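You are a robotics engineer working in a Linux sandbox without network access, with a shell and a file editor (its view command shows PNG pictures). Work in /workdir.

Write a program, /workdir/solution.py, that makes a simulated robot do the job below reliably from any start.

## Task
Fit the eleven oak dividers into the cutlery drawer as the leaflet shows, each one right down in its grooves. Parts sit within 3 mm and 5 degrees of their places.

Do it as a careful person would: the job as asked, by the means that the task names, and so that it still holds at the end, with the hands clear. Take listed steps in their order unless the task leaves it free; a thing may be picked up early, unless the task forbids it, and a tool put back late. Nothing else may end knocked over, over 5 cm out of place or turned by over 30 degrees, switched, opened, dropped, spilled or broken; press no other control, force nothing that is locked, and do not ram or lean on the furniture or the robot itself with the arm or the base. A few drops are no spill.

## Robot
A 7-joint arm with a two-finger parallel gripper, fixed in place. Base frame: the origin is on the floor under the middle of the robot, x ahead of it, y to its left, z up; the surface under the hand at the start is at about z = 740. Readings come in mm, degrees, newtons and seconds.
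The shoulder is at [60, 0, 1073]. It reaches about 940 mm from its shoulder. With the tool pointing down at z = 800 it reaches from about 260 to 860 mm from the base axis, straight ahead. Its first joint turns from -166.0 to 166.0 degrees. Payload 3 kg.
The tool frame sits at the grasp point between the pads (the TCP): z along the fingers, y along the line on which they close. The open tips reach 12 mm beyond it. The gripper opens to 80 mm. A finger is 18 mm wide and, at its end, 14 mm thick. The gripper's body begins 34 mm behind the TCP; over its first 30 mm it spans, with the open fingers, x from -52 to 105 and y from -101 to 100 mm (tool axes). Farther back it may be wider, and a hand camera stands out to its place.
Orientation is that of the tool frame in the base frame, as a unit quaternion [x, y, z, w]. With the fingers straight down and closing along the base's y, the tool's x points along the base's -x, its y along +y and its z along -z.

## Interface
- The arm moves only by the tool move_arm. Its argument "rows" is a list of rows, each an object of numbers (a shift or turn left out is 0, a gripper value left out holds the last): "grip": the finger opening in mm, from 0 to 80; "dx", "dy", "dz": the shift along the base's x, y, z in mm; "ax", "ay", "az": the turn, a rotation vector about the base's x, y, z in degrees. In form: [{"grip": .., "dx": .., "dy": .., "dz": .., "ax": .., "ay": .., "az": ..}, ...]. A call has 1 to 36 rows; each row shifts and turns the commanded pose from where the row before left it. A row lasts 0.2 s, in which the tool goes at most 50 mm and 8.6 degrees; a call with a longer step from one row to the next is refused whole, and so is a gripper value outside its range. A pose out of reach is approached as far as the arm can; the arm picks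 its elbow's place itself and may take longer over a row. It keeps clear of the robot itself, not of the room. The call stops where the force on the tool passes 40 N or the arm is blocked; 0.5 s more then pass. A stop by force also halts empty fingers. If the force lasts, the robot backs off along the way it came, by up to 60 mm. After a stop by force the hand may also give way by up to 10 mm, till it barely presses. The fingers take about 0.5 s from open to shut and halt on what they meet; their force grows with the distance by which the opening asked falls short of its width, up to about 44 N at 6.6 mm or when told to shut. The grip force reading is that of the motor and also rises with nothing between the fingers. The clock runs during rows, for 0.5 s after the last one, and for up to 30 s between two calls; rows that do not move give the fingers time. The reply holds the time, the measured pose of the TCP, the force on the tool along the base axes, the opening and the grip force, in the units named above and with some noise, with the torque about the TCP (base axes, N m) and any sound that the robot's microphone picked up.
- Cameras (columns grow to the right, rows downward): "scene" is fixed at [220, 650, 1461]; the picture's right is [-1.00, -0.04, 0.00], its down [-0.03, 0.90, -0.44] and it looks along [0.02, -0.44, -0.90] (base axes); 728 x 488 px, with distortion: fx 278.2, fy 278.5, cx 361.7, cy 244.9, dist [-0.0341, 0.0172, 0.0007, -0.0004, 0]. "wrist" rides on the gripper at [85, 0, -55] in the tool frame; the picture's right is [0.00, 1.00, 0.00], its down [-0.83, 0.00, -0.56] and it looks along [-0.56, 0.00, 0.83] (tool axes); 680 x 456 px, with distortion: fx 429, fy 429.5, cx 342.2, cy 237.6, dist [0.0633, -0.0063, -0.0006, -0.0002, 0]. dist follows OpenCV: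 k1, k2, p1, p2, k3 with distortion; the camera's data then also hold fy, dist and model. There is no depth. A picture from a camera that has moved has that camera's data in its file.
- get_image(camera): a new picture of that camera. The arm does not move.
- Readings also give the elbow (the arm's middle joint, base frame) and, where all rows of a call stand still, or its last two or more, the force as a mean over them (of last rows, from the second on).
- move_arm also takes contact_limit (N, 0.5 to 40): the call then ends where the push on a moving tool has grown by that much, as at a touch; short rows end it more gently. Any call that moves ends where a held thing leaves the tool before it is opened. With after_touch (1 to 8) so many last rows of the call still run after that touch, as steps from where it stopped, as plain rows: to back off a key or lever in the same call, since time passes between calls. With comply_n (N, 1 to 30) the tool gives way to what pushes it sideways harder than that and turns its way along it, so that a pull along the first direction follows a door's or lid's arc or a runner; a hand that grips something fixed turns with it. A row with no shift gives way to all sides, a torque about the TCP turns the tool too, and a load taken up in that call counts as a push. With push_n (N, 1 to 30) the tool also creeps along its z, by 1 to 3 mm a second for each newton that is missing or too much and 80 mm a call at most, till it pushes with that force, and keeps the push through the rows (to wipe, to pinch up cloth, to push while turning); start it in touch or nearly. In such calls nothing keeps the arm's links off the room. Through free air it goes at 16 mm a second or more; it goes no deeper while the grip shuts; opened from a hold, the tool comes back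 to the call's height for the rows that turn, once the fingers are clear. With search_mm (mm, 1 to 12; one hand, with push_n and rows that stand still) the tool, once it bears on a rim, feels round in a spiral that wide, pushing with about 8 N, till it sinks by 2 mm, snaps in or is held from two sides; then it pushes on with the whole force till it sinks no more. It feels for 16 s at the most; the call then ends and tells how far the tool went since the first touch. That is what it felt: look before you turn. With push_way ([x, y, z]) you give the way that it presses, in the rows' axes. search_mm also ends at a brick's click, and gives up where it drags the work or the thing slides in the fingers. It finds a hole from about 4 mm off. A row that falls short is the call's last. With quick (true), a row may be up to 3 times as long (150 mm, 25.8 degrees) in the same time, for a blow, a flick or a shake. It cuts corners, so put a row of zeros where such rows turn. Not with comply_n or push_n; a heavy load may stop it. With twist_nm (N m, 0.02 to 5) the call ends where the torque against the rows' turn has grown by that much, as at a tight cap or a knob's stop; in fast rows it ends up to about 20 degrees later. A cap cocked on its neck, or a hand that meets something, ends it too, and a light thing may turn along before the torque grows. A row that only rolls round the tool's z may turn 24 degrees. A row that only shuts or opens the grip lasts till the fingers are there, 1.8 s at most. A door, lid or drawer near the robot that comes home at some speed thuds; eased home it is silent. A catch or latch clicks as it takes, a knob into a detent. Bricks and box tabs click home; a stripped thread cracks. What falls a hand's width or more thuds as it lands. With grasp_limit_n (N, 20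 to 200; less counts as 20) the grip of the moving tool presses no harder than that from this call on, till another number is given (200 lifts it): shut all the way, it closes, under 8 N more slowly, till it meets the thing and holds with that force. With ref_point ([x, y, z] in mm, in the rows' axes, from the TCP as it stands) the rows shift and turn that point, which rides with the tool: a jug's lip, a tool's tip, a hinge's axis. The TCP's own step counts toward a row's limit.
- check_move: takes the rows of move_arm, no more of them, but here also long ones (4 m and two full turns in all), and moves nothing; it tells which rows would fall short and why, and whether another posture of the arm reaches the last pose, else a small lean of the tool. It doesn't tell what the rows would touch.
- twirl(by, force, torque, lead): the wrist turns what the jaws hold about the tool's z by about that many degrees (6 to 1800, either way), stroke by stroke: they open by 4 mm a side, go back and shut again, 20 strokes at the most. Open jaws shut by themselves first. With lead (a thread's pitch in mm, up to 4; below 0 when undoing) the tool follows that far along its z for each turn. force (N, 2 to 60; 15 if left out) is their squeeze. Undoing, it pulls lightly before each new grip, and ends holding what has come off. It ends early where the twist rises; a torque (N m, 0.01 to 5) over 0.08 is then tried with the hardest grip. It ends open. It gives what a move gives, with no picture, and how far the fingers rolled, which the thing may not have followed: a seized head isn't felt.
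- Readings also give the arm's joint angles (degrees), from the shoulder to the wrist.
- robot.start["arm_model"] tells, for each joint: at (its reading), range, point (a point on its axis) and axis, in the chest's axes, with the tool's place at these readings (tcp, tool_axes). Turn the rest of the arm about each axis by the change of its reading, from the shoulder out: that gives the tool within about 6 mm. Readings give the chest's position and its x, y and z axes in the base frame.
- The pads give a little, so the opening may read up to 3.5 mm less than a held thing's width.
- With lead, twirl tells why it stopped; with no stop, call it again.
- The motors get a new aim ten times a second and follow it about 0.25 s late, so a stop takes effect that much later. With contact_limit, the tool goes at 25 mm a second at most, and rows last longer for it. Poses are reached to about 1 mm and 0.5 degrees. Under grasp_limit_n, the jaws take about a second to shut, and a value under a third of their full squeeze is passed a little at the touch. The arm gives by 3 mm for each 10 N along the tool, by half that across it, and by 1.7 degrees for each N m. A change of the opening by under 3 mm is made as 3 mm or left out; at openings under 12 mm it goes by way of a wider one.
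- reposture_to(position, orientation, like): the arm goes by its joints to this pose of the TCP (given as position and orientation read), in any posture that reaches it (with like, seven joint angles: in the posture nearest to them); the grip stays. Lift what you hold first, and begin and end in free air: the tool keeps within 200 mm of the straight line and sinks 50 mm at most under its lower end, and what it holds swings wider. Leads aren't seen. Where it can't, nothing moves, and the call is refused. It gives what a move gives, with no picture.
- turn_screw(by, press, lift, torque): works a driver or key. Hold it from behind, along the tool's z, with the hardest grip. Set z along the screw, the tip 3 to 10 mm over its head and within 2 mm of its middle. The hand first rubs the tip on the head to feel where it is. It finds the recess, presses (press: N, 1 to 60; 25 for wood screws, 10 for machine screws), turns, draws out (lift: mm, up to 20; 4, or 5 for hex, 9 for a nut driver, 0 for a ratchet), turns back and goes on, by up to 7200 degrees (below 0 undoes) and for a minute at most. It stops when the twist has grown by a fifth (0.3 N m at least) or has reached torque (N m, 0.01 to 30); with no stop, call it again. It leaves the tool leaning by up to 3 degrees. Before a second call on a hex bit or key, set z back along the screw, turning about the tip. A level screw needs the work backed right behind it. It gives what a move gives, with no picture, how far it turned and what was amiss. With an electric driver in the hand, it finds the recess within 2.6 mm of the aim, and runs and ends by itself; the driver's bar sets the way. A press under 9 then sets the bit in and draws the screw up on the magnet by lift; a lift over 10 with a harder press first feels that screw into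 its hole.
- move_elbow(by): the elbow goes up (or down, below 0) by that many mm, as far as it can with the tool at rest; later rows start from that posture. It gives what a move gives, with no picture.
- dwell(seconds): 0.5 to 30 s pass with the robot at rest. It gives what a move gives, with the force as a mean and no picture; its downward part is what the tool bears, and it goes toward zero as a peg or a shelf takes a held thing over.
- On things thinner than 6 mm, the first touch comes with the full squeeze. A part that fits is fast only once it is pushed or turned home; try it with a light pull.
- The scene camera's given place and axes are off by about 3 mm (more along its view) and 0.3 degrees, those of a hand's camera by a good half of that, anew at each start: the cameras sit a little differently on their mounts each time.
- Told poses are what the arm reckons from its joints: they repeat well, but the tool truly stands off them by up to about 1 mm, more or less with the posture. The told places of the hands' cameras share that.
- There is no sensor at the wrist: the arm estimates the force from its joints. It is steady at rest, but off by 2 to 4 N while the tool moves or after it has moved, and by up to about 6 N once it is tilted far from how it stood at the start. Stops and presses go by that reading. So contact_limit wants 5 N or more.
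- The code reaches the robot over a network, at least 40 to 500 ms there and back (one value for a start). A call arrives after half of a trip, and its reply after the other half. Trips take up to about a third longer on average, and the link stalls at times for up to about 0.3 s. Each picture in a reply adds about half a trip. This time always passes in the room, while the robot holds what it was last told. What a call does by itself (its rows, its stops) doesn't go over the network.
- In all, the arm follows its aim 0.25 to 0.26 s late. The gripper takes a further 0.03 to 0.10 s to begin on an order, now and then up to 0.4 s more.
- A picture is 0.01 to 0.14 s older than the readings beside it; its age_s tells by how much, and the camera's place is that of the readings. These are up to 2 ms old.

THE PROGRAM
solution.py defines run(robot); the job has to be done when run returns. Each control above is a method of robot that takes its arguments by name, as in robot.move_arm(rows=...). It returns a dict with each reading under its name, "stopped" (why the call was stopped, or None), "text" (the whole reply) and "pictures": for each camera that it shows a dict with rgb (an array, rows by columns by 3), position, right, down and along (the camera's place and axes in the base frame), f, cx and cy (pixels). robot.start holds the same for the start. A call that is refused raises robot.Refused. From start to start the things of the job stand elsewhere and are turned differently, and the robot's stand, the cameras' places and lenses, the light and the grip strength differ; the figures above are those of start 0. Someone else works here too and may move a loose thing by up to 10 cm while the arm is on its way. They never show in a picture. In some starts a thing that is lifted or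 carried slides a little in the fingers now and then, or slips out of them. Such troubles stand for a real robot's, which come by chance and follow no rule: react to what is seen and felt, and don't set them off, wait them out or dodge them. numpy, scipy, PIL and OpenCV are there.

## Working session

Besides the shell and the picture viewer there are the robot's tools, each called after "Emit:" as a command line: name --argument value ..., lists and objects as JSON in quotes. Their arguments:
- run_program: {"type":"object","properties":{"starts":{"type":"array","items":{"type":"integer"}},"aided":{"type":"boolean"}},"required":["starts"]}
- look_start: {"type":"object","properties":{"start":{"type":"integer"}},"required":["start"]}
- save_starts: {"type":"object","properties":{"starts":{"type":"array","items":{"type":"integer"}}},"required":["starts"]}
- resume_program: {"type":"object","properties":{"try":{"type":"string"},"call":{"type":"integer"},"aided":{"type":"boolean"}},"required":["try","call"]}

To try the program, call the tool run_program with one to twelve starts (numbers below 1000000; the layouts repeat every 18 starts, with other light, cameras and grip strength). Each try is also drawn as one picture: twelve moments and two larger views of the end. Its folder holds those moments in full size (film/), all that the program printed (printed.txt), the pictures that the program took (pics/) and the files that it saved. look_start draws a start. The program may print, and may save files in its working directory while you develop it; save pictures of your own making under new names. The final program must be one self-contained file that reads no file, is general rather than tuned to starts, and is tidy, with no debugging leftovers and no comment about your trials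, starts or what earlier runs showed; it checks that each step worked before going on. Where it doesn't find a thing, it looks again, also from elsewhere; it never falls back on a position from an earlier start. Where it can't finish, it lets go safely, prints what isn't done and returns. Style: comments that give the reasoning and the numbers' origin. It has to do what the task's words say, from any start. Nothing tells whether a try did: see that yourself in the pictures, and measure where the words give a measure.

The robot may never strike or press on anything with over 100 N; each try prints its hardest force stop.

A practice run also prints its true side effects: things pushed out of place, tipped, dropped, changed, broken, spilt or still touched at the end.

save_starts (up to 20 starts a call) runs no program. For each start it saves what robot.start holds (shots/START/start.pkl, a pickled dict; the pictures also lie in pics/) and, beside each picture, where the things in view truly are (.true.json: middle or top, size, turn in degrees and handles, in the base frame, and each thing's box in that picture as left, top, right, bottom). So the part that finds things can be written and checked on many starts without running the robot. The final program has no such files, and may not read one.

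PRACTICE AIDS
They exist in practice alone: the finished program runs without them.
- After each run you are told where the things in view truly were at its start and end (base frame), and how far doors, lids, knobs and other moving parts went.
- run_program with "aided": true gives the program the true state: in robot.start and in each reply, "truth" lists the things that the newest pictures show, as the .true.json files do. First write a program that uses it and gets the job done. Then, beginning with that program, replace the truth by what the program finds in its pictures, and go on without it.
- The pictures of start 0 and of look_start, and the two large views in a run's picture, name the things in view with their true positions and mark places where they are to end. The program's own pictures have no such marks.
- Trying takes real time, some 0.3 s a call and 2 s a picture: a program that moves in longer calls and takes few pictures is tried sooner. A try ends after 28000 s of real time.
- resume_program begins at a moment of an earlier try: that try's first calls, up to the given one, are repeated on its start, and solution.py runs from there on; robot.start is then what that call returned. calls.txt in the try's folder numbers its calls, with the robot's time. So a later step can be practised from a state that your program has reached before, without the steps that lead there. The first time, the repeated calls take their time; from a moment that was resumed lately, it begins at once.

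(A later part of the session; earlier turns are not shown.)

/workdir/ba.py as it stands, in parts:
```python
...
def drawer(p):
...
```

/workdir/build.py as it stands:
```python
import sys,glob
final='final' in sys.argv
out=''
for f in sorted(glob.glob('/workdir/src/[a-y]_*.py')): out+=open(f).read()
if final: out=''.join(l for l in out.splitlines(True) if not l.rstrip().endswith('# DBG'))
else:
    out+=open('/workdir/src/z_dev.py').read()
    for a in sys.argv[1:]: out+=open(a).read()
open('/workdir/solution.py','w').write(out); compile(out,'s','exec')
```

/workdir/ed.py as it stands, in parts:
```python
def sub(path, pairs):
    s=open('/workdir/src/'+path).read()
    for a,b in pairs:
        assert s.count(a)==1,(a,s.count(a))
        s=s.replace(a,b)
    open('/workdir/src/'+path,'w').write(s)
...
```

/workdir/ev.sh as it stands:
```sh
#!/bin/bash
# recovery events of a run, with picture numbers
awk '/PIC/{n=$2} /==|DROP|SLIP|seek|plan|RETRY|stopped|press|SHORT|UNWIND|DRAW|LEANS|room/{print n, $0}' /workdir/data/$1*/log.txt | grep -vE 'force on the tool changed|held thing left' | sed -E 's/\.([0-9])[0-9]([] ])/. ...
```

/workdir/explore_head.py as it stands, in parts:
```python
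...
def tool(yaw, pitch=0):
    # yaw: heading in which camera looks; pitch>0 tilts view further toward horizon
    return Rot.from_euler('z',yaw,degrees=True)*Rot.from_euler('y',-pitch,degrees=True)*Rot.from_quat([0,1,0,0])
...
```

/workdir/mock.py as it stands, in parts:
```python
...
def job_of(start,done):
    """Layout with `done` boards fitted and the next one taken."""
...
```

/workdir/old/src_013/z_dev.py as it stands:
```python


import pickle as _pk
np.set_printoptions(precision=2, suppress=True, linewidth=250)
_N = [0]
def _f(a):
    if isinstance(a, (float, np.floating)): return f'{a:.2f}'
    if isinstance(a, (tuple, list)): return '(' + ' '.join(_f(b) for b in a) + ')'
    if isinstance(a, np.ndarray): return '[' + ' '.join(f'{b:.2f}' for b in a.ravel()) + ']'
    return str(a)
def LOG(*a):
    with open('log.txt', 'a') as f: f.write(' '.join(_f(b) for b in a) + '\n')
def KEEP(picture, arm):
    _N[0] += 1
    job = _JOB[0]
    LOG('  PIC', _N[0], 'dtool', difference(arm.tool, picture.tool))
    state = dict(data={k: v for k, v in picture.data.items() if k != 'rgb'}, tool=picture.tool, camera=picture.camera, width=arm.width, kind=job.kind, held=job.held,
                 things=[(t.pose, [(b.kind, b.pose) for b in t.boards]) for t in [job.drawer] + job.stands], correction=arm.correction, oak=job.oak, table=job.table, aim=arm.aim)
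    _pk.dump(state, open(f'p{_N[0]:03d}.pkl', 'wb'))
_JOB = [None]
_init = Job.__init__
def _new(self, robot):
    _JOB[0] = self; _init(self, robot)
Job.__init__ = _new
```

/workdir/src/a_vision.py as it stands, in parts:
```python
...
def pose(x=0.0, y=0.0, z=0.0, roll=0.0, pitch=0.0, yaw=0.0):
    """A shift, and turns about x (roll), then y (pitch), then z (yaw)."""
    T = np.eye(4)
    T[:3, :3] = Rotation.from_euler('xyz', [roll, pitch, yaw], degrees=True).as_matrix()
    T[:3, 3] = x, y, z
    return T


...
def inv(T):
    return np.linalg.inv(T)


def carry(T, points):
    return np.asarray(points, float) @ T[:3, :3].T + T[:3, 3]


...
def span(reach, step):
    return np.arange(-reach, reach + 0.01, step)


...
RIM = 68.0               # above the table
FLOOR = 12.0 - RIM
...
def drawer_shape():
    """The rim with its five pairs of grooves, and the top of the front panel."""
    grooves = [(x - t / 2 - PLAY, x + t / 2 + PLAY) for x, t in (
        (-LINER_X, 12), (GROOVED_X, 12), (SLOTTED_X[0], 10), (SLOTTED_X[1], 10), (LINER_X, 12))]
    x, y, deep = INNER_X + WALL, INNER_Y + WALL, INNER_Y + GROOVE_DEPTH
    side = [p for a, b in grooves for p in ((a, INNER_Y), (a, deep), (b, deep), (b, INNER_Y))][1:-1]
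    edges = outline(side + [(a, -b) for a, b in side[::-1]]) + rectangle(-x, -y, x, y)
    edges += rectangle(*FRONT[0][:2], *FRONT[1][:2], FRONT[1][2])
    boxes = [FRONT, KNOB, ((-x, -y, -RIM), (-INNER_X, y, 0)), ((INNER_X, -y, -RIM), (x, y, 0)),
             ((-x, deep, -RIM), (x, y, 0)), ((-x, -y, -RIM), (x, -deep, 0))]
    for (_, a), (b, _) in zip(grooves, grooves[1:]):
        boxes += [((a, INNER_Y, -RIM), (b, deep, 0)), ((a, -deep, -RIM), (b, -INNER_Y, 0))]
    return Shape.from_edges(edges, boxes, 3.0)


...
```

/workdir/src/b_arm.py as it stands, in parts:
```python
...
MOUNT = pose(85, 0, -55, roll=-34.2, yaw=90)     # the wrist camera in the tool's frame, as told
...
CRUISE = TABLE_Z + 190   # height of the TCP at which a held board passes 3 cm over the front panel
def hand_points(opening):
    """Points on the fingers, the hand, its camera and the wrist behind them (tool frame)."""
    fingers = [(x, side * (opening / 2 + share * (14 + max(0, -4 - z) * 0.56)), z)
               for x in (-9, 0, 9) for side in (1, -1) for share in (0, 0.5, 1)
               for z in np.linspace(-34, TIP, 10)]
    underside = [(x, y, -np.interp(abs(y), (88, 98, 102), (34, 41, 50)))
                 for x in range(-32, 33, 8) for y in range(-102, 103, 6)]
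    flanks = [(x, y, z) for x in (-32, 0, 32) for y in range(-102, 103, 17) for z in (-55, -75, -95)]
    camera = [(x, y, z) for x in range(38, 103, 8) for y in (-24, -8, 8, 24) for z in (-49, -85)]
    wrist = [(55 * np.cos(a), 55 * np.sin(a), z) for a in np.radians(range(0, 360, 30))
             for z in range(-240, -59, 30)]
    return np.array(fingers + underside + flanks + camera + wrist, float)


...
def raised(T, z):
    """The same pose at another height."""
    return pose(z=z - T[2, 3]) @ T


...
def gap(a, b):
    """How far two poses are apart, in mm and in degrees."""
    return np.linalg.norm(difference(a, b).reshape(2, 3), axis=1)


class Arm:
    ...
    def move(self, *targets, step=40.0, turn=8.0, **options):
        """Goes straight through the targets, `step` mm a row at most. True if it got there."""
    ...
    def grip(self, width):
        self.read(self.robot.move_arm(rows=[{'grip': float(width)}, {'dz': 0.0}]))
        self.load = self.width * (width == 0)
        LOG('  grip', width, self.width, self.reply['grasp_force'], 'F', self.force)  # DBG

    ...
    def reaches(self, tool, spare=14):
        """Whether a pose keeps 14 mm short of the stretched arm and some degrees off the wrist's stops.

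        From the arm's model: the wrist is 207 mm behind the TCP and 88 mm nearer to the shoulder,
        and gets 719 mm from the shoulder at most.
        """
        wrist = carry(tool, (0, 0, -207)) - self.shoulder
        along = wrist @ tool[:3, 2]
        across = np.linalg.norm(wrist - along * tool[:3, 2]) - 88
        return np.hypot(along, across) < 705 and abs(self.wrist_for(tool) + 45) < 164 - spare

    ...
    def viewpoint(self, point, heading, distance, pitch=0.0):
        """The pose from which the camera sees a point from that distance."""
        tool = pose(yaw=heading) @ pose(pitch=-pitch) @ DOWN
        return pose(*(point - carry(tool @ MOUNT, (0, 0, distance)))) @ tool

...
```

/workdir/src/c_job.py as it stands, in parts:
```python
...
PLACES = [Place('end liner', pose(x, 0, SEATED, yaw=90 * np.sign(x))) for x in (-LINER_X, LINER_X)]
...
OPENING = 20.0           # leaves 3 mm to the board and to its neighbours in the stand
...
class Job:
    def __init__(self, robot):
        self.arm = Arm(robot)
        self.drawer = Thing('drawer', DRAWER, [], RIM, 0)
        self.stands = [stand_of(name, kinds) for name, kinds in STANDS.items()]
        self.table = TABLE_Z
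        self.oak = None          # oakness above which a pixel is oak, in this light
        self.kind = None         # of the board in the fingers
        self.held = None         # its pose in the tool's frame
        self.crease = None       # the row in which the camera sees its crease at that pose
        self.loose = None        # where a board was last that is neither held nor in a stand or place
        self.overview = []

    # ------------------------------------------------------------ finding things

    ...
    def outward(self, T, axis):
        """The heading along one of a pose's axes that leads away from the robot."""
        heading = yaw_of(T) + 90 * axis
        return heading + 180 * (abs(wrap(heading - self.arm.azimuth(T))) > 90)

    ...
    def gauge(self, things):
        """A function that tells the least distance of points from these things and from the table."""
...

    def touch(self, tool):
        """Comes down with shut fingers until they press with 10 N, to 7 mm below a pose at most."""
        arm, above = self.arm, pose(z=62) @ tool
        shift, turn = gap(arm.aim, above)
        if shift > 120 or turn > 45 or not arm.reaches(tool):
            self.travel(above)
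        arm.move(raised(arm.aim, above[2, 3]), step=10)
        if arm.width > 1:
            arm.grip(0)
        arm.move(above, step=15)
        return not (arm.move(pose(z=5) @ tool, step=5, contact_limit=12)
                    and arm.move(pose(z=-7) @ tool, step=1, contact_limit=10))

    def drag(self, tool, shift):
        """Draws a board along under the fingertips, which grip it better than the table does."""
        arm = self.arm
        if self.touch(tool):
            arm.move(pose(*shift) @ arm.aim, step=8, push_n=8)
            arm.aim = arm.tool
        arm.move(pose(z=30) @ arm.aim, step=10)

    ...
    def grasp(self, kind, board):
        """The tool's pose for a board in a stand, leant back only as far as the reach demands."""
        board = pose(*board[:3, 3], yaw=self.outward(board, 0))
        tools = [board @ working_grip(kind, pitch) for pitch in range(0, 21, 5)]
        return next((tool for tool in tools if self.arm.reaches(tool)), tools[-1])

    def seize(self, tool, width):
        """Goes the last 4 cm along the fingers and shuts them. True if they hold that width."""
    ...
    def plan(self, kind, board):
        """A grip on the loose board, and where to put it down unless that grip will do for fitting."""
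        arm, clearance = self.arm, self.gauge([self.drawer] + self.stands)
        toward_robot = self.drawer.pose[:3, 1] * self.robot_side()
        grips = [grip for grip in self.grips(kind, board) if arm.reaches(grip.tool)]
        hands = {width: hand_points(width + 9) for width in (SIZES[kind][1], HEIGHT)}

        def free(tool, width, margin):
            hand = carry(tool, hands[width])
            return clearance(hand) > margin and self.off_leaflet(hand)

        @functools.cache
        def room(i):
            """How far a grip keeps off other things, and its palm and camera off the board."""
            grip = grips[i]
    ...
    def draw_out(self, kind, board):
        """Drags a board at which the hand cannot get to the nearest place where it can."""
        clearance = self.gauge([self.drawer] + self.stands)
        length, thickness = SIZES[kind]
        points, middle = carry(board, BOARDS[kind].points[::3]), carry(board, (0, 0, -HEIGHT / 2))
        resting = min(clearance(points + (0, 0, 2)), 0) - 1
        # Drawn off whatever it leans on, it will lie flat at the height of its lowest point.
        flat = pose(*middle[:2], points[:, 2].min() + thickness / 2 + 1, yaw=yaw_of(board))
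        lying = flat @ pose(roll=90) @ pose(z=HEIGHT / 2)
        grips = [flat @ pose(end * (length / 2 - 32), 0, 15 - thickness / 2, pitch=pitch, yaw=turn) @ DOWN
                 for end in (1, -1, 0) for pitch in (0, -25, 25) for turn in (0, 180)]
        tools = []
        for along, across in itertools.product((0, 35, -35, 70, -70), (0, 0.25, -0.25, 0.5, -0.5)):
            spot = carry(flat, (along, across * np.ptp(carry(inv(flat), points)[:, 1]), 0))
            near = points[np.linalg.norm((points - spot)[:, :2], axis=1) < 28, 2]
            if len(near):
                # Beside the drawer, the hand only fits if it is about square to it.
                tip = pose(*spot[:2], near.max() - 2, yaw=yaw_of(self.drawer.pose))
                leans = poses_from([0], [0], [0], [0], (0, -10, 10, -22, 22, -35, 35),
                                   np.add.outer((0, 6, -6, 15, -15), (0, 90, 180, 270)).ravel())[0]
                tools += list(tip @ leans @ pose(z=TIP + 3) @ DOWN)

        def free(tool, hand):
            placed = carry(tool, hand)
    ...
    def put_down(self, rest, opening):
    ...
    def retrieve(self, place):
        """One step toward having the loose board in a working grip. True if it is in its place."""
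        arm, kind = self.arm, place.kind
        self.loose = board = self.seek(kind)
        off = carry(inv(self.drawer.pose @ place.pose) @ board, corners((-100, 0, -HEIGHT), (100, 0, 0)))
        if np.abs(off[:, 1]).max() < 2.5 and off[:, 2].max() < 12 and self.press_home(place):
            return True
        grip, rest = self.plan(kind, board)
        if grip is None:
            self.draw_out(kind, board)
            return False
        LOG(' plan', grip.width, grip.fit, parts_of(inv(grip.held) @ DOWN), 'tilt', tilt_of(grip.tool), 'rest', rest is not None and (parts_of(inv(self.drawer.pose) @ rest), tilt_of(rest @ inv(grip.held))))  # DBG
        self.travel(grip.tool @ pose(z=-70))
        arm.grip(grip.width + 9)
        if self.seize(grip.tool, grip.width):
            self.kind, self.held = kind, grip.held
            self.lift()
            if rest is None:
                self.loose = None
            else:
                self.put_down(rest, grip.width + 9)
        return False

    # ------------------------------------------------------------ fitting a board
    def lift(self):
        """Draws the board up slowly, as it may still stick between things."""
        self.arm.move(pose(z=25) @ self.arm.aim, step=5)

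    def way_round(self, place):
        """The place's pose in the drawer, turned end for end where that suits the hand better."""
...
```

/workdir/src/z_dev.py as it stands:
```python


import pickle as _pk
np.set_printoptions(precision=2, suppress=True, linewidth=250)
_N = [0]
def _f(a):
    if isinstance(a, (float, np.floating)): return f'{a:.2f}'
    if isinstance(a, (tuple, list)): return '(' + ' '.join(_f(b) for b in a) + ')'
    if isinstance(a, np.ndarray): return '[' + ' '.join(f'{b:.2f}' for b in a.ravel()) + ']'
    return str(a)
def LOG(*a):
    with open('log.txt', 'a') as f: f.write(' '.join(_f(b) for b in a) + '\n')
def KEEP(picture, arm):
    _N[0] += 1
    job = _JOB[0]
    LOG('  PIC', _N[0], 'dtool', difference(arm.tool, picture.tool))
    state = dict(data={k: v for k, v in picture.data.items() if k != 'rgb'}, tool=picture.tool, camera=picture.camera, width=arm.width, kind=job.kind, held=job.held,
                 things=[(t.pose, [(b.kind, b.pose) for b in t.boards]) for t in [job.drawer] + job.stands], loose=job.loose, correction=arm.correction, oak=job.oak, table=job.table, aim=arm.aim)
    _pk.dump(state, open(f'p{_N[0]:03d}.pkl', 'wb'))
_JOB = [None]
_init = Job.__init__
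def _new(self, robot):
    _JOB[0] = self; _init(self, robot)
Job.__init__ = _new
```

```bash
cd /workdir && awk '/PIC/{n=$2} n>=30' data/021_start6/log.txt | grep -v follow | cut -c1-420; echo; ./ev.sh 021_start17 190 | head -40; echo; ./ev.sh 021_start2 190 | sed -n '/^7[34]/,$p' | head -32
```

```text
  PIC 30 dtool [-0.19 0.08 0.01 0.04 0.02 -0.04]
  mv 16 e [-3.46 9.48 3.46 -0.68 0.37 -5.22] F [-2.60 0.80 1.80] M (-0.05 -0.42 0.01) w 58.90 j (26 -69 52 174 56 64 -31) t 285.20 
  SHORT time_s: 285.2 | position: [171.1, 263.0, 980.4] | orientation: [-0.501, 0.861, 0.045, 0.077] | wrist_force: [-2.6, 0.8, 1.8] | moment: [-0.05, -0.42, 0.01] | width: 58.9 | grasp_force: 0.0 | joint angles: [26.2, -69.2, 52.1, 173.9, 56.1, 64.2, -31.2] | elbow: [-218.1, -64.1, 1232.0] | out of reach, approached as far as the arm can: row 13 (row 13: the arm would meet the robot's body; short by 5.0 mm and 2.0 d
  mv 9 e [0.41 0.44 -0.20 -0.00 0.00 -0.41] F [-3.30 1.20 0.00] M (-0.11 -0.43 0.09) w 58.90 j (11 -43 45 136 29 78 -26) t 288.00 
 UNWIND (65.30 -28.50 1.70 138.20 0.70 70.30 -0.30) [0.01 -0.16 -0.10 -0.13 -0.22 -0.25] 290.50 None
  mv 10 e [2.04 5.78 7.56 -0.46 0.44 0.48] F [-2.20 1.30 0.20] M (-0.09 -0.23 0.21) w 58.90 j (23 -71 52 174 58 67 -40) t 293.60 
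  SHORT time_s: 293.6 | position: [176.6, 259.3, 984.5] | orientation: [-0.543, 0.835, 0.051, 0.075] | wrist_force: [-2.2, 1.3, 0.2] | moment: [-0.09, -0.23, 0.21] | width: 58.9 | grasp_force: 0.0 | joint angles: [22.9, -71.3, 51.9, 173.6, 57.5, 67.3, -40.2] | elbow: [-225.8, -50.0, 1221.9] | out of reach, approached as far as the arm can: row 9 (row 9: the arm would meet the robot's body; short by 8.0 mm and 0.0 deg
  mv 1 e [-0.03 0.28 -0.38 0.04 0.23 0.41] F [-1.30 0.10 0.50] M (0.05 -0.24 0.21) w 58.90 j (23 -71 52 174 58 67 -40) t 294.80 

10 == end liner
10  room 6
10  UNWIND (15.2 -28.2 0.4 138.0 0.1 70.2 -0.20) [0.1 0.1 -0.1 -0.1 -0.0 0.0] 59.4 None
12  DROP 0 end liner
12  SLIPPED [-333.2 36.9 125.5 0.2 -0.0 123.6]
17  seek 4 (([-286.8 91.9 -63.0 115.5 0.0 97.5] 1099 0.7 -5.21) ..
17  DRAW (-105.0 -165.0 0)
22  seek 4 (([-380.7 31.0 30.2 -28.1 -0.0 -93.2] 237 0.4 -4.95) ..
26  seek 4 (([-326.5 68.1 -40.4 -103.4 8.4 98.0] 279 0.3 -9.89) ..
30  seek 4 (([-330.9 85.7 -41.2 64.6 0.0 -82.2] 946 0.6 -5.35) ..
30  DRAW (-105.0 -165.0 0)
35  seek 4 (([-400.0 18.5 -15.8 -140.1 -0.0 -93.3] 275 0.5 -4.84) ..
39  seek 4 (([-285.0 93.5 -63.4 113.3 -0.1 97.6] 467 0.4 -4.05) ..
39  UNWIND (75.1 -28.2 1.8 138.0 1.0 70.3 -1.10) [0.5 0.0 0.0 0.0 0.1 0.2] 294.7 None
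43  seek 4 (([-284.9 92.3 -62.4 114.8 0.0 97.8] 965 0.6 -5.16) ..
43  DRAW (-105.0 -165.0 0)
48  seek 4 (([-394.2 17.3 -5.6 -99.2 0.6 -93.5] 265 0.4 -7.76) ..
52  seek 4 (([-286.4 79.6 -47.4 -176.6 7.8 98.2] 350 0.3 -8.54) ..
52  UNWIND (75.1 -28.2 1.8 138.0 1.1 70.1 -1.10) [-0.3 0.3 0.1 0.1 0.1 0.1] 394.5 None
56  seek 4 (([-284.7 92.6 -62.4 114.9 0.0 97.8] 915 0.6 -5.17) ..
56  DRAW (-105.0 -165.0 0)
61  seek 4 (([-394.1 17.2 -5.2 -99.3 0.3 -93.4] 279 0.5 -8.40) ..
65  seek 4 (([-284.4 93.8 -62.9 112.5 -0.0 97.8] 458 0.4 -4.61) ..
65  UNWIND (75.2 -28.4 1.8 138.1 0.7 70.1 -0.70) [-0.3 -0.4 0.1 0.0 -0.2 0.0] 495.2 None
69  seek 4 (([-284.5 93.7 -62.5 114.1 0.0 98.0] 977 0.6 -5.00) ..
69  DRAW (-105.0 -165.0 0)
74  seek 4 (([-394.4 17.6 -5.2 -99.1 0.3 -93.3] 264 0.4 -8.33) ..
78  seek 4 (([-284.7 94.6 -63.0 111.4 0.0 97.9] 458 0.4 -4.44) ..
78  UNWIND (74.8 -28.3 1.9 138.0 1.1 70.1 -0.90) [0.5 0.0 -0.1 0.0 0.0 -0.0] 595.8 None
82  seek 4 (([-329.6 87.5 -41.6 65.6 -0.1 -81.9] 958 0.6 -5.32) ..
82  DRAW (-105.0 -165.0 0)
87  seek 4 (([-347.4 -2.1 33.0 -52.5 -6.6 -84.5] 262 0.5 -9.98) ..
91  seek 4 (([-283.9 95.5 -59.0 103.7 -0.7 97.8] 413 0.3 -5.43) ..
91  UNWIND (75.1 -28.1 1.7 137.9 0.9 70.4 -0.60) [-0.0 0.2 -0.4 -0.1 0.0 -0.1] 696.0 None
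95  seek 4 (([-284.3 94.3 -62.3 114.3 0.1 98.1] 932 0.6 -5.30) ..
95  DRAW (-105.0 -165.0 0)
100  seek 4 (([-400.9 29.4 -15.4 19.7 0.6 -93.4] 284 0.3 0.97) ..
104  seek 4 (([-333.2 -15.6 33.3 99.9 -38.3 -19.1] 275 0.4 0.97) ..
104  UNWIND (75.0 -28.2 1.7 138.0 1.1 70.2 -1.10) [-0.1 0.0 0.1 0.0 0.1 0.1] 796.5 None
108  seek 4 (([-280.1 95.2 -61.7 89.7 0.0 97.3] 1021 0.6 -3.77) ..

73  press 0 -1.1 True [-3.1 3.2 0.5]
73 == two-slot divider
74  DROP 6 two-slot divider
74  SLIPPED [290.1 41.2 125.0 0.0 -0.0 122.5]
78  UNWIND (24.5 -28.3 0.6 138.1 0.1 70.2 0.10) [0.0 -0.1 0.0 -0.2 -0.0 -0.1] 885.3 None
79  seek 4 (([288.9 61.3 -42.7 64.2 0.0 88.7] 792 0.7 -4.84) ..
79  DRAW (-120.0 -120.0 0)
84  seek 4 (([400.0 -226.0 2.7 90.0 -49.5 -141.1] 197 0.4 -11.67) ..
88  seek 4 (([289.9 61.0 -41.7 -64.4 -0.3 -90.9] 468 0.8 -5.53) ..
88  DRAW (-120.0 -120.0 0)
90  UNWIND (-0.2 -28.3 0.1 138.1 0.1 70.2 0.20) [0.0 0.2 -0.1 0.0 0.0 -0.3] 1010.7 None
93  seek 4 (([250.5 -238.0 -0.2 -88.1 48.2 24.8] 280 0.3 -9.25) ..
97  seek 4 (([290.1 61.3 -42.5 -64.3 -0.2 -90.9] 484 0.8 -5.20) ..
97  DRAW (-120.0 -120.0 0)
102  seek 4 (([355.4 -264.4 -62.8 105.6 0.6 -90.8] 284 0.3 -5.92) ..
103  UNWIND (-0.9 -28.6 -0.2 138.3 -0.2 70.0 0.20) [-0.0 0.1 0.1 -0.1 -0.3 -0.1] 1115.2 None
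106  seek 4 (([289.9 60.8 -41.9 64.2 0.2 89.0] 462 0.8 -5.60) ..
106  DRAW (-120.0 -120.0 0)
111  seek 4 (([396.9 -229.2 9.1 89.8 -49.9 -141.0] 195 0.5 -17.77) ..
115  seek 4 (([289.7 61.7 -42.3 -64.3 -0.3 -90.8] 491 0.8 -5.07) ..
115  DRAW (-120.0 -120.0 0)
117  UNWIND (0.1 -28.4 -0.2 138.1 0.2 70.2 -0.10) [0.3 0.5 -0.0 0.2 -0.1 0.2] 1250.4 None
120  seek 4 (([354.0 -264.0 -61.7 105.6 0.2 -91.2] 294 0.3 -7.75) ..
124  seek 4 (([289.9 61.0 -42.3 -64.3 -0.3 -91.1] 467 0.8 -5.40) ..
124  DRAW (-120.0 -120.0 0)
129  seek 4 (([261.1 -249.0 -10.3 104.9 47.3 18.4] 351 0.3 -1.76) ..
130  UNWIND (-1.1 -28.5 -0.1 138.2 0.1 70.1 -0.20) [-0.3 -0.1 0.0 0.2 -0.1 0.0] 1354.2 None
133  seek 4 (([289.6 61.4 -43.3 -64.8 0.1 -91.8] 451 0.7 -4.30) ..
133  DRAW (-135.0 -120.0 0)
138  seek 4 (([394.6 -232.0 -1.9 89.6 -50.6 -141.0] 218 0.4 -6.02) ..
142  seek 4 (([289.4 61.3 -42.9 64.8 0.0 88.1] 425 0.7 -4.62) ..
142  DRAW (-135.0 -120.0 0)
```

```bash
cd /workdir && awk '/PIC/{n=$2} n==17' data/021_start17/log.txt | grep -v follow | cut -c1-230 | head -14; echo;  awk '/PIC/{n=$2} n==79' data/021_start2/log.txt | grep -v follow | cut -c1-230 | head -14; echo; awk '/PIC/{n=$2} n>=24' data/021_start6/log.txt | grep -v follow | cut -c1-200
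```

```text
  PIC 17 dtool [0.20 0.22 -0.12 -0.00 0.01 0.00]
 seek 4 (([-286.87 91.90 -63.00 115.58 0.05 97.56] 1099 0.72 -5.21) ([-286.88 91.88 -62.99 115.59 0.06 97.56] 1098 0.72 -5.21) ([-286.87 91.89 -62.99 115.58 0.06 97.56] 1098 0.72 -5.20))
 DRAW (-105.00 -165.00 0)
  mv 25 e [-0.03 0.06 -0.27 -0.08 -0.04 0.15] F [-0.90 1.00 -0.30] M (-0.19 -0.09 -0.17) w 20.10 j (71 53 12 72 -23 60 113) t 132.30 
  mv 1 e [0.08 0.04 -0.17 -0.03 0.10 0.13] F [-0.70 1.00 -0.30] M (-0.19 -0.06 -0.17) w 20.10 j (71 53 12 72 -23 60 113) t 133.50 
  grip 0 0.00 26.30 F [-0.90 0.90 -0.30]
  mv 1 e [0.07 0.06 -0.17 -0.06 0.09 0.17] F [-0.70 0.90 -0.20] M (-0.17 -0.06 -0.16) w 0.00 j (71 53 12 72 -23 60 113) t 136.00 
  mv 12 e [0.27 -0.14 0.33 -0.08 -0.04 0.15] F [-1.10 0.50 -2.80] M (-0.10 -0.18 0.08) w 0.00 j (72 59 11 70 -24 56 114) t 139.40 
  mv 12 e [0.07 0.46 2.13 0.04 -0.06 0.05] F [0.10 0.20 2.70] M (-0.15 -0.06 0.10) w 0.00 j (72 60 11 69 -24 56 114) t 142.80 
  mv 3 e [0.17 0.16 1.33 -0.06 0.09 0.17] F [-0.20 1.00 0.40] M (-0.18 0.00 -0.22) w 0.00 j (72 57 11 71 -23 57 113) t 144.50 
  mv 21 e [0.30 0.17 0.88 0.10 0.05 -0.11] F [-2.70 0.90 -1.00] M (-0.20 -0.25 -0.04) w 0.00 j (40 -15 12 135 4 59 -3) t 149.70 

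  PIC 79 dtool [0.04 -0.25 0.09 0.05 0.02 -0.03]
 seek 4 (([288.93 61.38 -42.79 64.22 0.06 88.73] 792 0.77 -4.84) ([288.93 61.38 -42.79 64.22 0.06 88.73] 791 0.77 -4.83) ([288.93 61.37 -42.79 64.23 0.07 88.73] 791 0.76 -4.84))
 DRAW (-120.00 -120.00 0)
  mv 19 e [-0.19 -0.26 0.50 0.11 -0.04 0.24] F [-2.30 1.30 -1.50] M (-0.10 -0.04 0.20) w 20.00 j (23 34 -4 106 3 40 61) t 904.20 
  mv 1 e [-0.14 -0.18 0.60 0.07 -0.03 0.17] F [-2.40 1.40 -1.70] M (-0.10 -0.08 0.20) w 20.00 j (23 34 -4 106 3 40 61) t 905.50 
  grip 0 0.00 24.80 F [-2.40 1.30 -1.50]
  mv 1 e [-0.19 -0.26 0.60 0.11 -0.04 0.24] F [-2.30 1.30 -1.50] M (-0.08 -0.07 0.20) w 0.00 j (23 34 -4 106 3 40 61) t 908.20 
  mv 12 e [0.41 0.14 -0.70 0.17 -0.19 -0.23] F [-3.00 1.90 1.70] M (-0.28 -0.11 -0.01) w 0.00 j (23 40 -4 104 4 35 61) t 911.60 
  mv 12 e [0.21 0.04 0.40 0.11 -0.04 -0.38] F [-2.40 1.20 4.20] M (-0.18 0.12 0.08) w 0.00 j (23 42 -4 104 4 34 61) t 915.00 
  mv 3 e [0.11 -0.26 -0.90 0.11 -0.04 -0.23] F [-1.10 -0.90 -0.60] M (0.01 -0.04 0.00) w 0.00 j (23 38 -4 105 4 37 61) t 916.70 
  mv 23 e [0.32 -0.38 -0.70 0.20 -0.17 0.08] F [-0.30 1.90 0.90] M (-0.21 -0.05 -0.06) w 0.00 j (38 -29 4 148 2 61 -6) t 922.30 

  PIC 24 dtool [-0.26 -0.04 -0.03 0.02 0.06 -0.03]
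  mv 18 e [0.63 0.09 0.74 0.29 -0.22 -0.08] F [-2.20 0.30 1.60] M (-0.01 -0.40 0.17) w 20.00 j (25 -11 4 141 1 50 65) t 223.00 
  PIC 25 dtool [-0.21 0.08 -0.39 -0.09 0.11 -0.13]
  mv 16 e [0.25 0.90 0.42 -0.14 -0.06 0.11] F [-0.90 1.00 0.00] M (-0.13 -0.29 0.13) w 20.00 j (29 -28 -12 165 -11 32 8) t 227.70 
  PIC 26 dtool [-0.19 -0.12 -0.28 0.02 0.05 -0.07]
 seek 4 (([199.31 -10.92 -20.93 90.19 15.65 90.50] 1298 0.78 -5.80) ([199.31 -10.92 -20.93 90.19 15.65 90.50] 1298 0.78 -5.80) ([199.31 -10.92 -20.93 90.19 15.65 90.50] 1298 0.78 -5.80))
 plan 50.00 False [-90.60 10.00 -25.00 -90.00 0.00 25.00] tilt 11.00 rest ([-233.00 -93.00 87.00 0.00 0.00 90.00] 90.00)
  mv 10 e [-0.06 -0.77 -0.33 0.18 -0.09 -0.01] F [-1.60 2.20 1.90] M (-0.26 -0.26 0.16) w 20.00 j (37 1 -26 154 4 14 -38) t 234.50 
  grip 59.00 59.10 0.00 F [-1.50 2.20 1.80]
  mv 3 e [-0.59 0.30 -0.57 0.08 -0.14 -0.02] F [-2.00 2.40 0.70] M (-0.24 -0.26 0.17) w 59.10 j (32 11 -18 151 22 8 -52) t 237.50 
  mv 6 e [0.06 0.24 -0.51 0.08 -0.14 -0.02] F [0.00 0.30 0.70] M (0.00 -0.20 0.04) w 59.10 j (27 16 -11 149 29 5 -57) t 239.70 
  grip 0 50.20 25.20 F [-0.50 0.40 0.30]
  mv 5 e [-0.34 0.24 -0.41 0.04 -0.03 -0.02] F [-1.60 0.40 0.70] M (-0.14 -0.19 0.14) w 49.70 j (32 11 -18 150 21 8 -51) t 243.50 
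  mv 28 e [0.56 0.05 -0.49 0.11 0.27 -0.04] F [2.00 -0.80 1.50] M (-0.09 0.05 0.01) w 49.70 j (52 30 53 141 -65 120 84) t 250.10 
  mv 6 e [0.56 0.15 0.21 -0.04 -0.23 -0.22] F [3.60 -1.00 0.00] M (-0.02 -0.03 0.06) w 49.70 j (57 40 46 137 -68 121 90) t 252.30 
  mv 7 e [0.56 -0.15 2.41 0.09 -0.83 -0.11] F [3.10 0.30 1.10] M (-0.07 -0.20 0.05) w 49.70 j (58 41 45 136 -68 121 91) t 254.70 stopped in row 8: the force on the tool changed by as much as was asked
  grip 59.00 58.90 0.10 F [3.10 0.30 0.50]
  mv 8 e [0.62 0.29 0.06 0.09 -0.81 -0.09] F [2.20 -0.10 0.70] M (-0.02 -0.14 0.03) w 58.90 j (64 44 46 131 -64 124 92) t 258.50 
  mv 29 e [-0.03 -0.39 -1.18 -0.40 -0.54 -0.51] F [-2.70 0.80 0.10] M (-0.10 -0.32 0.10) w 58.90 j (43 -34 -11 152 -8 62 -7) t 265.30 
  PIC 27 dtool [-0.10 0.04 -0.01 0.07 0.12 0.01]
 confirm drawer [459.48 276.62 805.32 0.00 0.00 -44.92] 0.87 (0.94 587) (0.81 590) 0.94
  mv 18 e [0.21 -0.04 -0.40 0.07 -0.57 0.05] F [-2.00 1.10 1.30] M (-0.07 -0.39 0.21) w 58.90 j (67 -30 -15 157 -10 52 -61) t 271.00 
  PIC 28 dtool [-0.12 0.09 0.47 -0.05 0.09 -0.08]
  mv 18 e [-0.03 -0.44 0.04 -0.26 0.08 0.09] F [-1.00 0.30 -0.20] M (0.05 -0.19 0.15) w 58.90 j (63 -12 3 131 0 83 0) t 276.00 
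  PIC 29 dtool [0.08 -0.32 0.02 0.17 0.09 -0.07]
  mv 18 e [1.04 -0.26 0.00 -0.01 0.11 -0.40] F [-1.50 3.10 1.50] M (-0.23 -0.35 0.14) w 58.90 j (62 -30 17 156 11 53 60) t 281.10 
  PIC 30 dtool [-0.19 0.08 0.01 0.04 0.02 -0.04]
  mv 16 e [-3.46 9.48 3.46 -0.68 0.37 -5.22] F [-2.60 0.80 1.80] M (-0.05 -0.42 0.01) w 58.90 j (26 -69 52 174 56 64 -31) t 285.20 
  SHORT time_s: 285.2 | position: [171.1, 263.0, 980.4] | orientation: [-0.501, 0.861, 0.045, 0.077] | wrist_force: [-2.6, 0.8, 1.8] | moment: [-0.05, -0.42, 0.01] | width: 58.9 | grasp_force: 0.0 | j
  mv 9 e [0.41 0.44 -0.20 -0.00 0.00 -0.41] F [-3.30 1.20 0.00] M (-0.11 -0.43 0.09) w 58.90 j (11 -43 45 136 29 78 -26) t 288.00 
 UNWIND (65.30 -28.50 1.70 138.20 0.70 70.30 -0.30) [0.01 -0.16 -0.10 -0.13 -0.22 -0.25] 290.50 None
  mv 10 e [2.04 5.78 7.56 -0.46 0.44 0.48] F [-2.20 1.30 0.20] M (-0.09 -0.23 0.21) w 58.90 j (23 -71 52 174 58 67 -40) t 293.60 
  SHORT time_s: 293.6 | position: [176.6, 259.3, 984.5] | orientation: [-0.543, 0.835, 0.051, 0.075] | wrist_force: [-2.2, 1.3, 0.2] | moment: [-0.09, -0.23, 0.21] | width: 58.9 | grasp_force: 0.0 | j
  mv 1 e [-0.03 0.28 -0.38 0.04 0.23 0.41] F [-1.30 0.10 0.50] M (0.05 -0.24 0.21) w 58.90 j (23 -71 52 174 58 67 -40) t 294.80 
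```

```bash
cd /workdir && ./ev.sh 021_start1/ 260 2>/dev/null | tail -8; awk '/PIC/{n=$2} n>=81' data/021_start1/log.txt | grep -E "seek|follow stand|SLIP|board|prior" | cut -c1-260; ls data/021_start1 | head -3; ls runs/021_start1 | grep -v pkl; cat mock.py; cat cov.py
```

```text
 follow stand of lengthwise boards [-0.92 -0.05 -0.00 -0.02] err [0.09 0.03 0.09 0.03] sup 0.94 (0.98 613) (0.78 134)
 board plain divider [-0.08 -0.06 -0.13 -0.06] (1.00 0.48 0.52)
 board two-slot divider [-0.26 0.04 0.19 0.04] (1.00 0.51 0.52)
 board plain divider [-0.25 0.04 -0.27 -0.02] (1.00 0.50 0.41)
 board two-slot divider [-0.26 0.04 0.19 0.04] (1.00 0.51 0.52)
 prior [-15.64 0.70 -3.65 -0.03 -0.23 -0.13]
 SLIPPED [371.64 -43.58 127.13 -0.02 0.12 65.42]
 follow stand of crosswise boards [0.00 0.00 0.00 0.00] err [10.00 10.00 1.00 5.00] sup 0.00 (0.00 0) (0.00 0)
 follow stand of crosswise boards [0.00 0.00 0.00 0.00] err [10.00 10.00 1.00 5.00] sup 0.00 (0.00 0) (0.00 0)
 follow stand of lengthwise boards [0.33 0.15 -0.97 0.07] err [0.16 0.09 0.28 0.05] sup 0.80 (0.85 567) (0.61 135)
 seek 4 (([349.04 -24.35 -12.66 4.44 0.07 -122.29] 590 0.60 -0.30) ([350.06 -22.75 -12.67 4.44 0.09 -122.29] 589 0.60 -0.29) ([351.00 -28.50 -62.51 -175.57 0.08 -122.29] 601 0.56 -0.29))
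 follow stand of crosswise boards [0.00 0.00 0.00 0.00] err [10.00 10.00 1.00 5.00] sup 0.00 (0.00 0) (0.00 0)
 follow stand of crosswise boards [0.00 0.00 0.00 0.00] err [10.00 10.00 1.00 5.00] sup 0.00 (0.00 0) (0.00 0)
 follow stand of lengthwise boards [-0.10 -0.05 -0.87 -0.10] err [0.15 0.05 0.27 0.04] sup 0.78 (0.82 651) (0.61 153)
 seek 4 (([356.84 -31.95 -19.76 -73.57 0.10 57.59] 452 0.42 -1.81) ([344.48 -63.00 31.84 -19.94 -0.34 -122.22] 432 0.43 -3.08) ([329.22 -55.14 -15.43 160.09 -0.40 -122.22] 434 0.40 -2.95))
 follow stand of crosswise boards [-0.88 0.10 0.17 0.06] err [0.18 0.22 0.53 0.11] sup 1.00 (1.00 90) (1.00 70)
 follow stand of lengthwise boards [0.00 0.00 0.00 0.00] err [10.00 10.00 1.00 5.00] sup 0.00 (0.00 0) (0.00 0)
 follow stand of lengthwise boards [0.00 0.00 0.00 0.00] err [10.00 10.00 1.00 5.00] sup 0.00 (0.00 0) (0.00 0)
 seek 4 (([-177.25 33.22 70.82 12.07 38.94 101.75] 222 0.27 -4.63) ([-181.37 1.28 32.48 -167.39 38.82 101.45] 221 0.27 -4.83) ([-197.98 -18.91 -35.82 -171.45 0.58 89.90] 225 0.23 -0.39))
 follow stand of crosswise boards [0.00 0.00 0.00 0.00] err [10.00 10.00 1.00 5.00] sup 0.00 (0.00 0) (0.00 0)
 follow stand of crosswise boards [0.00 0.00 0.00 0.00] err [10.00 10.00 1.00 5.00] sup 0.00 (0.00 0) (0.00 0)
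 follow stand of lengthwise boards [0.81 0.54 -0.31 0.05] err [0.59 0.66 0.86 0.20] sup 0.97 (0.94 35) (1.00 27)
 seek 4 (([-131.78 -48.98 124.41 -131.87 -62.77 38.55] 193 0.36 -63.76) ([-108.82 -77.94 50.38 27.19 48.15 -159.23] 250 0.27 -2.05) ([-93.13 -87.45 -7.31 -155.35 48.51 -161.25] 236 0.27 -3.90))
 follow stand of crosswise boards [0.00 0.00 0.00 0.00] err [10.00 10.00 1.00 5.00] sup 0.00 (0.00 0) (0.00 0)
 follow stand of crosswise boards [0.00 0.00 0.00 0.00] err [10.00 10.00 1.00 5.00] sup 0.00 (0.00 0) (0.00 0)
 follow stand of lengthwise boards [-0.75 -0.52 -0.56 -0.00] err [0.16 0.13 0.26 0.04] sup 0.80 (0.82 624) (0.72 107)
 seek 4 (([342.18 -35.08 -15.34 161.76 0.08 -122.34] 408 0.44 -2.89) ([355.06 -43.98 32.14 -18.23 0.10 -122.35] 387 0.44 -2.88) ([366.47 -35.19 -46.36 126.93 -2.13 -123.99] 346 0.33 -4.53))
calls.txt
film.png
log.txt
calls.txt
film.png
log.txt
printed.txt
solution.py
from rp import *
import solution,time
from lay import layout
solution.LOG=lambda *a: None
class Fake:
    Refused=Exception
    def __init__(s,start): s.start=pickle.load(open(f'/workdir/shots/{start%18}/start.pkl','rb'))
def job_at(run,n):
    p,s=get(run,n); job=Job(Fake(int(run.split('start')[1])))
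    for k in ('kind','held','loose','oak','table'): setattr(job,k,s[k])
    for t,(T,B) in zip([job.drawer]+job.stands,s['things']): t.pose=T; t.boards=[Place(*b) for b in B]
    job.arm.aim=s['aim']; return job
def job_of(start,done):
    """Layout with `done` boards fitted and the next one taken."""
    job=Job(Fake(start)); D,A,B,T=layout(start)
    job.drawer.pose=pose(*D[:2],808,yaw=D[2])
    for st,(x,y,a) in zip(job.stands,(A,B)):
        best=None
        for turn in (0,180):
            P=pose(x,y,796,yaw=a+turn)
            e=sum(min(np.hypot(*((P@b.pose)[:2,3]-t['centre'][:2])) for t in T if t['name']==b.kind) for b in st.boards)
            if best is None or e<best[0]: best=(e,P)
        st.pose=best[1]
    for pl in PLACES[:done+1]:
        st=next(s for s in job.stands if any(b.kind==pl.kind for b in s.boards))
        b=min((b for b in st.boards if b.kind==pl.kind),key=lambda b:gap(st.pose@b.pose,job.drawer.pose)[0]); st.boards=[o for o in st.boards if o is not b]; job.src=st.pose@b.pose
    job.drawer.boards=PLACES[:done]; return job
from mock import *
import collections,sys
rng=np.random.default_rng(int(sys.argv[1])); res=collections.Counter(); t0=time.time()
while time.time()-t0<float(sys.argv[2]):
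    s=int(rng.integers(18)); k=int(rng.integers(11)); job=job_of(s,k); pl=PLACES[k]; kind=pl.kind; L,th=SIZES[kind]; D=job.drawer.pose
    cl=job.gauge([job.drawer]+job.stands); dst=D@pl.pose; zone=sys.argv[3].split(',')[rng.integers(len(sys.argv[3].split(',')))]
    fill=poses_from(span(L/2,L/40),span(25,5),[0],[0],[0],[0])[1][:,:3]
    for _ in range(60):
        u=rng.random(); c=(1-u)*job.src[:2,3]+u*dst[:2,3]+rng.normal(0,30,2)
        dy=wrap(2*(yaw_of(dst)-yaw_of(job.src)))/2; yaw=yaw_of(job.src)+u*dy+rng.normal(0,20)
        z={'table':740,'floor':752,'top':rng.choice([796,802,808])}[zone]
        F=pose(*c,z+th/2,yaw=yaw); q=carry(inv(D),F[:3,3]); inside=abs(q[0])<210 and abs(q[1])<107
        if zone!='top' and inside!=(zone=='floor'): continue
        pts=carry(F,fill+(0,0,-th/2+.6))
        if cl(pts)<0.3 or not job.off_leaflet(pts): continue
        if zone=='top' and max(cl(pts[fill[:,0]>10]-(0,0,1.5)),cl(pts[fill[:,0]<-10]-(0,0,1.5)))>0: continue
        break
    else: continue
    B=F@pose(roll=rng.choice([90,-90]))@pose(z=25); job.travel=lambda *a:None; job.drag=lambda *a:None
    g,r=job.plan(kind,B); out='grip' if g else None
    if g: out+=' stand' if abs(r[2,2])>.9 else ' flat'
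    else:
        try: job.draw_out(kind,B); g,r=job.plan(kind,pose(z=-1)@job.loose); out='drag' if g else 'drag-nogrip'
        except Trouble: out='FAIL'
    res[zone,out]+=1
    if out in('FAIL','drag-nogrip'): print(out,s,k,zone,q[:2].round(),round(wrap(2*(yaw-yaw_of(D)))/2),'side',job.robot_side(),flush=True)
print(sorted(res.items()))
```

```bash
cd /workdir && for d in data/008_* data/013_* data/014_* data/020_*; do echo "## $d"; grep -n -B2 -E "SLIPPED" $d/log.txt 2>/dev/null | cut -c1-200; done; cat rp.py pics.py; grep -c . data/021_start1/calls.txt; grep -n get_image data/021_start1/calls.txt | sed -n '82,84p'
```

```text
## data/008_start1
## data/008_start11
## data/008_start15
## data/008_start16
## data/008_start8
## data/008_start9
## data/013_start15
## data/013_start3
## data/013_start7
## data/013_start9
## data/014_start15
579- prior [-58.60 -0.32 -3.95 0.06 -19.87 -0.26]
580-  mv 5 e [0.11 -0.20 -0.25 -0.10 0.08 -0.17] F [-0.30 1.10 0.60] M (-0.22 0.09 -0.17) w 0.00 j7 -91.00 t 649.20 stopped in row 6: the held thing left the tool; the commanded pose is now the measur
581: SLIPPED [-479.67 -209.59 13.04 0.05 -0.02 -56.55]
## data/014_start3
## data/020_start10
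240-  mv 5 e [-0.06 0.18 0.03 -0.11 -0.04 -0.30] F [-0.10 0.00 -1.10] M (0.01 0.08 -0.06) w 9.70 j (13 38 -10 104 9 39 -46) t 879.50 
241-  mv 24 e [100.41 -390.27 -6.20 0.01 -0.12 -98.12] F [-0.30 0.20 -0.40] M (0.02 0.01 -0.14) w 0.00 j (14 27 -11 104 6 50 -44) t 880.70 stopped in row 3: the held thing left the tool; the commanded
242: SLIPPED [-481.15 141.33 120.52 -0.11 -0.00 -98.12]
import sys,glob,pickle; sys.path[:0]=['/workdir']
import importlib,solution; from solution import *
def get(run,n):
    d=(glob.glob(f'/workdir/data/{run}*')+glob.glob(f'/workdir/runs/{run}*'))[0]
    s=pickle.load(open(f'{d}/p{n:03d}.pkl','rb')); F=sorted(glob.glob(d+'/pics/*wrist.png'))
    data=dict(s['data'],rgb=cv2.imread(F[n])[:,:,::-1].copy()); p=Picture(data); p.tool=s['tool']; p.camera=s['camera']
    for side in (1,-1):
        for thick, low, high in ((15, -8, TIP), (28, -34, -3)):
            p.cover(carry(p.tool,corners((-10, side*s['width']/2, low), (10, side*(s['width']/2+thick), high))),10)
    return p,s
def draw(p,items,scale=2,box=None):
    im=cv2.resize(p.data['rgb'][:,:,::-1],None,fx=scale,fy=scale,interpolation=cv2.INTER_CUBIC)
    for pts,col in items:
        for u in p.project(pts):
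            if u[0]>-500: cv2.circle(im,tuple(np.round((u+.5)*scale-.5).astype(int).tolist()),1,col,-1)
    if box: im=im[box[1]*scale:box[3]*scale,box[0]*scale:box[2]*scale]
    return im
import sys,glob,cv2,numpy as np
run=sys.argv[1]; cols=int(sys.argv[2]); d=(glob.glob(f'/workdir/data/{run}*')+glob.glob(f'/workdir/runs/{run}*'))[0]; F=sorted(glob.glob(d+'/pics/*wrist.png'))
ims=[]
for n in sys.argv[3:]:
    im=cv2.imread(F[int(n)]); cv2.putText(im,n,(8,28),0,1,(0,255,255),2); ims.append(im)
while len(ims)%cols: ims.append(ims[0]*0)
cv2.imwrite('/workdir/v/p.jpg',np.vstack([np.hstack(ims[i:i+cols]) for i in range(0,len(ims),cols)]),[1,92])
434
383:383 771.0 s get_image
393:393 788.4 s get_image
395:395 793.5 s get_image
```

```bash
cd /workdir && cat ed.py && cat > e1.py <<'EOF'
from ed import *
sub('src/a_vision.py',[
("""             ((-x, deep, -RIM), (x, y, 0)), ((-x, -y, -RIM), (x, -deep, 0))]
""","""             ((-x, deep, -RIM), (x, y, 0)), ((-x, -y, -RIM), (x, -deep, 0)), ((-x, -y, -RIM), (x, y, FLOOR))]
""")])
sub('src/b_arm.py',[
("for x in range(38, 103, 8) for y in (-24, -8, 8, 24) for z in (-49, -85)]","for x in range(42, 107, 8) for y in (-24, -8, 8, 24) for z in (-49, -67, -85)]"),
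('''        """Whether a pose keeps 14 mm short of the stretched arm and some degrees off the wrist's stops.

        From the arm's model: the wrist is 207 mm behind the TCP and 88 mm nearer to the shoulder,
        and gets 719 mm from the shoulder at most.
        """''','''        """Whether a pose keeps a little off the stretched and the folded arm and the wrist's stops.

        From the arm's model: the wrist is 207 mm behind the TCP and 88 mm nearer to the shoulder,
        and can be from 212 to 719 mm from the shoulder.
        """'''),
("return np.hypot(along, across) < 705 and","return 240 < np.hypot(along, across) < 705 and"),
])
sub('src/c_job.py',[
('''    def touch(self, tool):
        """Comes down with shut fingers until they press with 10 N, to 7 mm below a pose at most."""''',
'''    def touch(self, tool, beyond=7):
        """Comes down with shut fingers until they press with 10 N, or are that far below a pose."""'''),
("and arm.move(pose(z=-7) @ tool, step=1, contact_limit=10))","and arm.move(pose(z=-beyond) @ tool, step=1, contact_limit=10))"),
("""        if self.touch(tool):
            arm.move(pose(*shift)""","""        # A board that lies aslant may sink away under the fingers before it bears them.
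        if self.touch(tool, 25):
            arm.move(pose(*shift)"""),
("""        self.overview = []

    # ----""","""        self.missed = []         # tool poses at which the loose board could not be gripped
        self.overview = []

    # ----"""),
("""if arm.reaches(grip.tool)]
        hands""","""if arm.reaches(grip.tool)
                 and all(gap(grip.tool @ MOUNT, tool @ MOUNT)[0] > 20 for tool in self.missed)]
        hands"""),
("""        if self.seize(grip.tool, grip.width):
            self.kind, self.held = kind, grip.held
            self.lift()
            if rest is None:
                self.loose = None
            else:
                self.put_down(rest, grip.width + 9)
        return False
""","""        if not self.seize(grip.tool, grip.width):
            self.missed.append(grip.tool)
            return False
        self.kind, self.held, self.missed = kind, grip.held, []
        self.lift()
        if rest is None:
            self.loose = None
        else:
            self.put_down(rest, grip.width + 9)
        return False
"""),
("""            near = points[np.linalg.norm((points - spot)[:, :2], axis=1) < 28, 2]
""","""            near = faces[np.linalg.norm((faces - spot)[:, :2], axis=1) < 14, 2]
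"""),
("""        resting = min(""","""        faces = carry(board, list(itertools.product(span(length / 2, 5), span(thickness / 2, 5), span(25, 5) - 25)))
        resting = min("""),
])
EOF
python e1.py && python build.py && cat > t4.py <<'EOF'
from mock import *
# normal path: which poses does the new near limit of reaches() or the longer camera change?
import re,glob
for s in range(18):
    out=[]
    for k in (0,1,2,3,4,5,6,7,8,9,10):
        job=job_of(s,k); arm=job.arm; pl=PLACES[k]; kind=pl.kind
        def wd(tool):
            w=carry(tool,(0,0,-207))-arm.shoulder; a=w@tool[:3,2]; return np.hypot(a,np.linalg.norm(w-a*tool[:3,2])-88)
        g=job.grasp(kind,job.src); job.kind=kind; job.held=inv(g)@pose(*job.src[:3,3],yaw=job.outward(job.src,0))
        seat=job.way_round(pl); t=job.drawer.pose@seat@inv(job.held)
        cl=job.gauge([job.drawer]); hand=carry(g,hand_points(OPENING))
        out.append((wd(g),wd(t),wd(raised(t,CRUISE)),cl(hand)))
    o=np.array(out); print(s,o[:,:3].min(0).round(),o[:,:3].max(0).round(),o[:,3].min().round(1), wd(job.viewpoint(job.drawer,job.drawer.pose)).round(), [wd(job.viewpoint(t,t.pose)).round() for t in job.stands])
EOF
python t4.py
```

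```text
def sub(path, pairs):
    s=open('/workdir/src/'+path).read()
    for a,b in pairs:
        assert s.count(a)==1,(a,s.count(a))
        s=s.replace(a,b)
    open('/workdir/src/'+path,'w').write(s)
def block(path, start, end, new):
    s=open('/workdir/src/'+path).read(); i=s.index(start); j=s.index(end,i)
    open('/workdir/src/'+path,'w').write(s[:i]+new+s[j:])Traceback (most recent call last):
  File "/workdir/e1.py", line 2, in <module>
    sub('src/a_vision.py',[
    ~~~^^^^^^^^^^^^^^^^^^^^
    ("""             ((-x, deep, -RIM), (x, y, 0)), ((-x, -y, -RIM), (x, -deep, 0))]
    ^^^^^^^^^^^^^^^^^^^^^^^^^^^^^^^^^^^^^^^^^^^^^^^^^^^^^^^^^^^^^^^^^^^^^^^^^^^^^^^^
    ""","""             ((-x, deep, -RIM), (x, y, 0)), ((-x, -y, -RIM), (x, -deep, 0)), ((-x, -y, -RIM), (x, y, FLOOR))]
    ^^^^^^^^^^^^^^^^^^^^^^^^^^^^^^^^^^^^^^^^^^^^^^^^^^^^^^^^^^^^^^^^^^^^^^^^^^^^^^^^^^^^^^^^^^^^^^^^^^^^^^^^^^^^^^^^^^^^
    """)])
    ^^^^^^
  File "/workdir/ed.py", line 2, in sub
    s=open('/workdir/src/'+path).read()
      ~~~~^^^^^^^^^^^^^^^^^^^^^^
FileNotFoundError: [Errno 2] No such file or directory: '/workdir/src/src/a_vision.py'
python3.13: can't open file '/workdir/t4.py': [Errno 2] No such file or directory
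```

```bash
cd /workdir && sed -i "s#sub('src/#sub('#" e1.py && python e1.py && python build.py && cat > t4.py <<'EOF'
from mock import *
# normal path: which poses does the new near limit of reaches() or the longer camera change?
for s in range(18):
    out=[]
    for k in range(11):
        job=job_of(s,k); arm=job.arm; pl=PLACES[k]; kind=pl.kind
        def wd(tool):
            w=carry(tool,(0,0,-207))-arm.shoulder; a=w@tool[:3,2]; return np.hypot(a,np.linalg.norm(w-a*tool[:3,2])-88)
        g=job.grasp(kind,job.src); job.kind=kind; job.held=inv(g)@pose(*job.src[:3,3],yaw=job.outward(job.src,0))
        seat=job.way_round(pl); t=job.drawer.pose@seat@inv(job.held)
        cl=job.gauge([job.drawer]); hand=carry(g,hand_points(OPENING))
        out.append((wd(g),wd(t),wd(raised(t,CRUISE)),cl(hand)))
    o=np.array(out); print(s,o[:,:3].min(0).round(),o[:,:3].max(0).round(),o[:,3].min().round(1), wd(job.viewpoint(job.drawer,job.drawer.pose)).round(), [int(wd(job.viewpoint(t,t.pose))) for t in job.stands])
EOF
python t4.py
```

```text
0 [475. 447. 447.] [634. 576. 576.] -7.7 420.0 [574, 514]
1 [520. 418. 417.] [640. 574. 574.] 6.6 404.0 [531, 573]
2 [539. 374. 373.] [663. 508. 508.] -6.3 358.0 [561, 590]
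3 [479. 350. 349.] [701. 523. 523.] -9.0 354.0 [461, 629]
4 [439. 335. 334.] [592. 479. 479.] 10.6 322.0 [525, 446]
5 [563. 498. 497.] [650. 625. 624.] -1.0 466.0 [584, 578]
6 [435. 344. 343.] [695. 495. 494.] -8.9 339.0 [442, 615]
7 [472. 401. 401.] [655. 534. 533.] 5.1 381.0 [588, 512]
8 [535. 394. 393.] [618. 538. 537.] -6.1 370.0 [542, 546]
9 [445. 331. 330.] [704. 489. 489.] -1.6 328.0 [472, 644]
10 [489. 492. 490.] [703. 611. 611.] -8.8 454.0 [656, 492]
11 [519. 338. 330.] [699. 514. 513.] -8.7 344.0 [656, 514]
12 [504. 450. 449.] [650. 580. 580.] 8.6 422.0 [589, 544]
13 [521. 450. 449.] [691. 599. 599.] 18.0 423.0 [624, 505]
14 [440. 327. 327.] [654. 457. 456.] -3.0 315.0 [503, 583]
15 [472. 377. 376.] [703. 519. 519.] -6.4 352.0 [511, 629]
16 [625. 506. 506.] [696. 636. 636.] -8.8 472.0 [630, 638]
17 [465. 450. 450.] [664. 581. 581.] -1.0 422.0 [602, 446]
```

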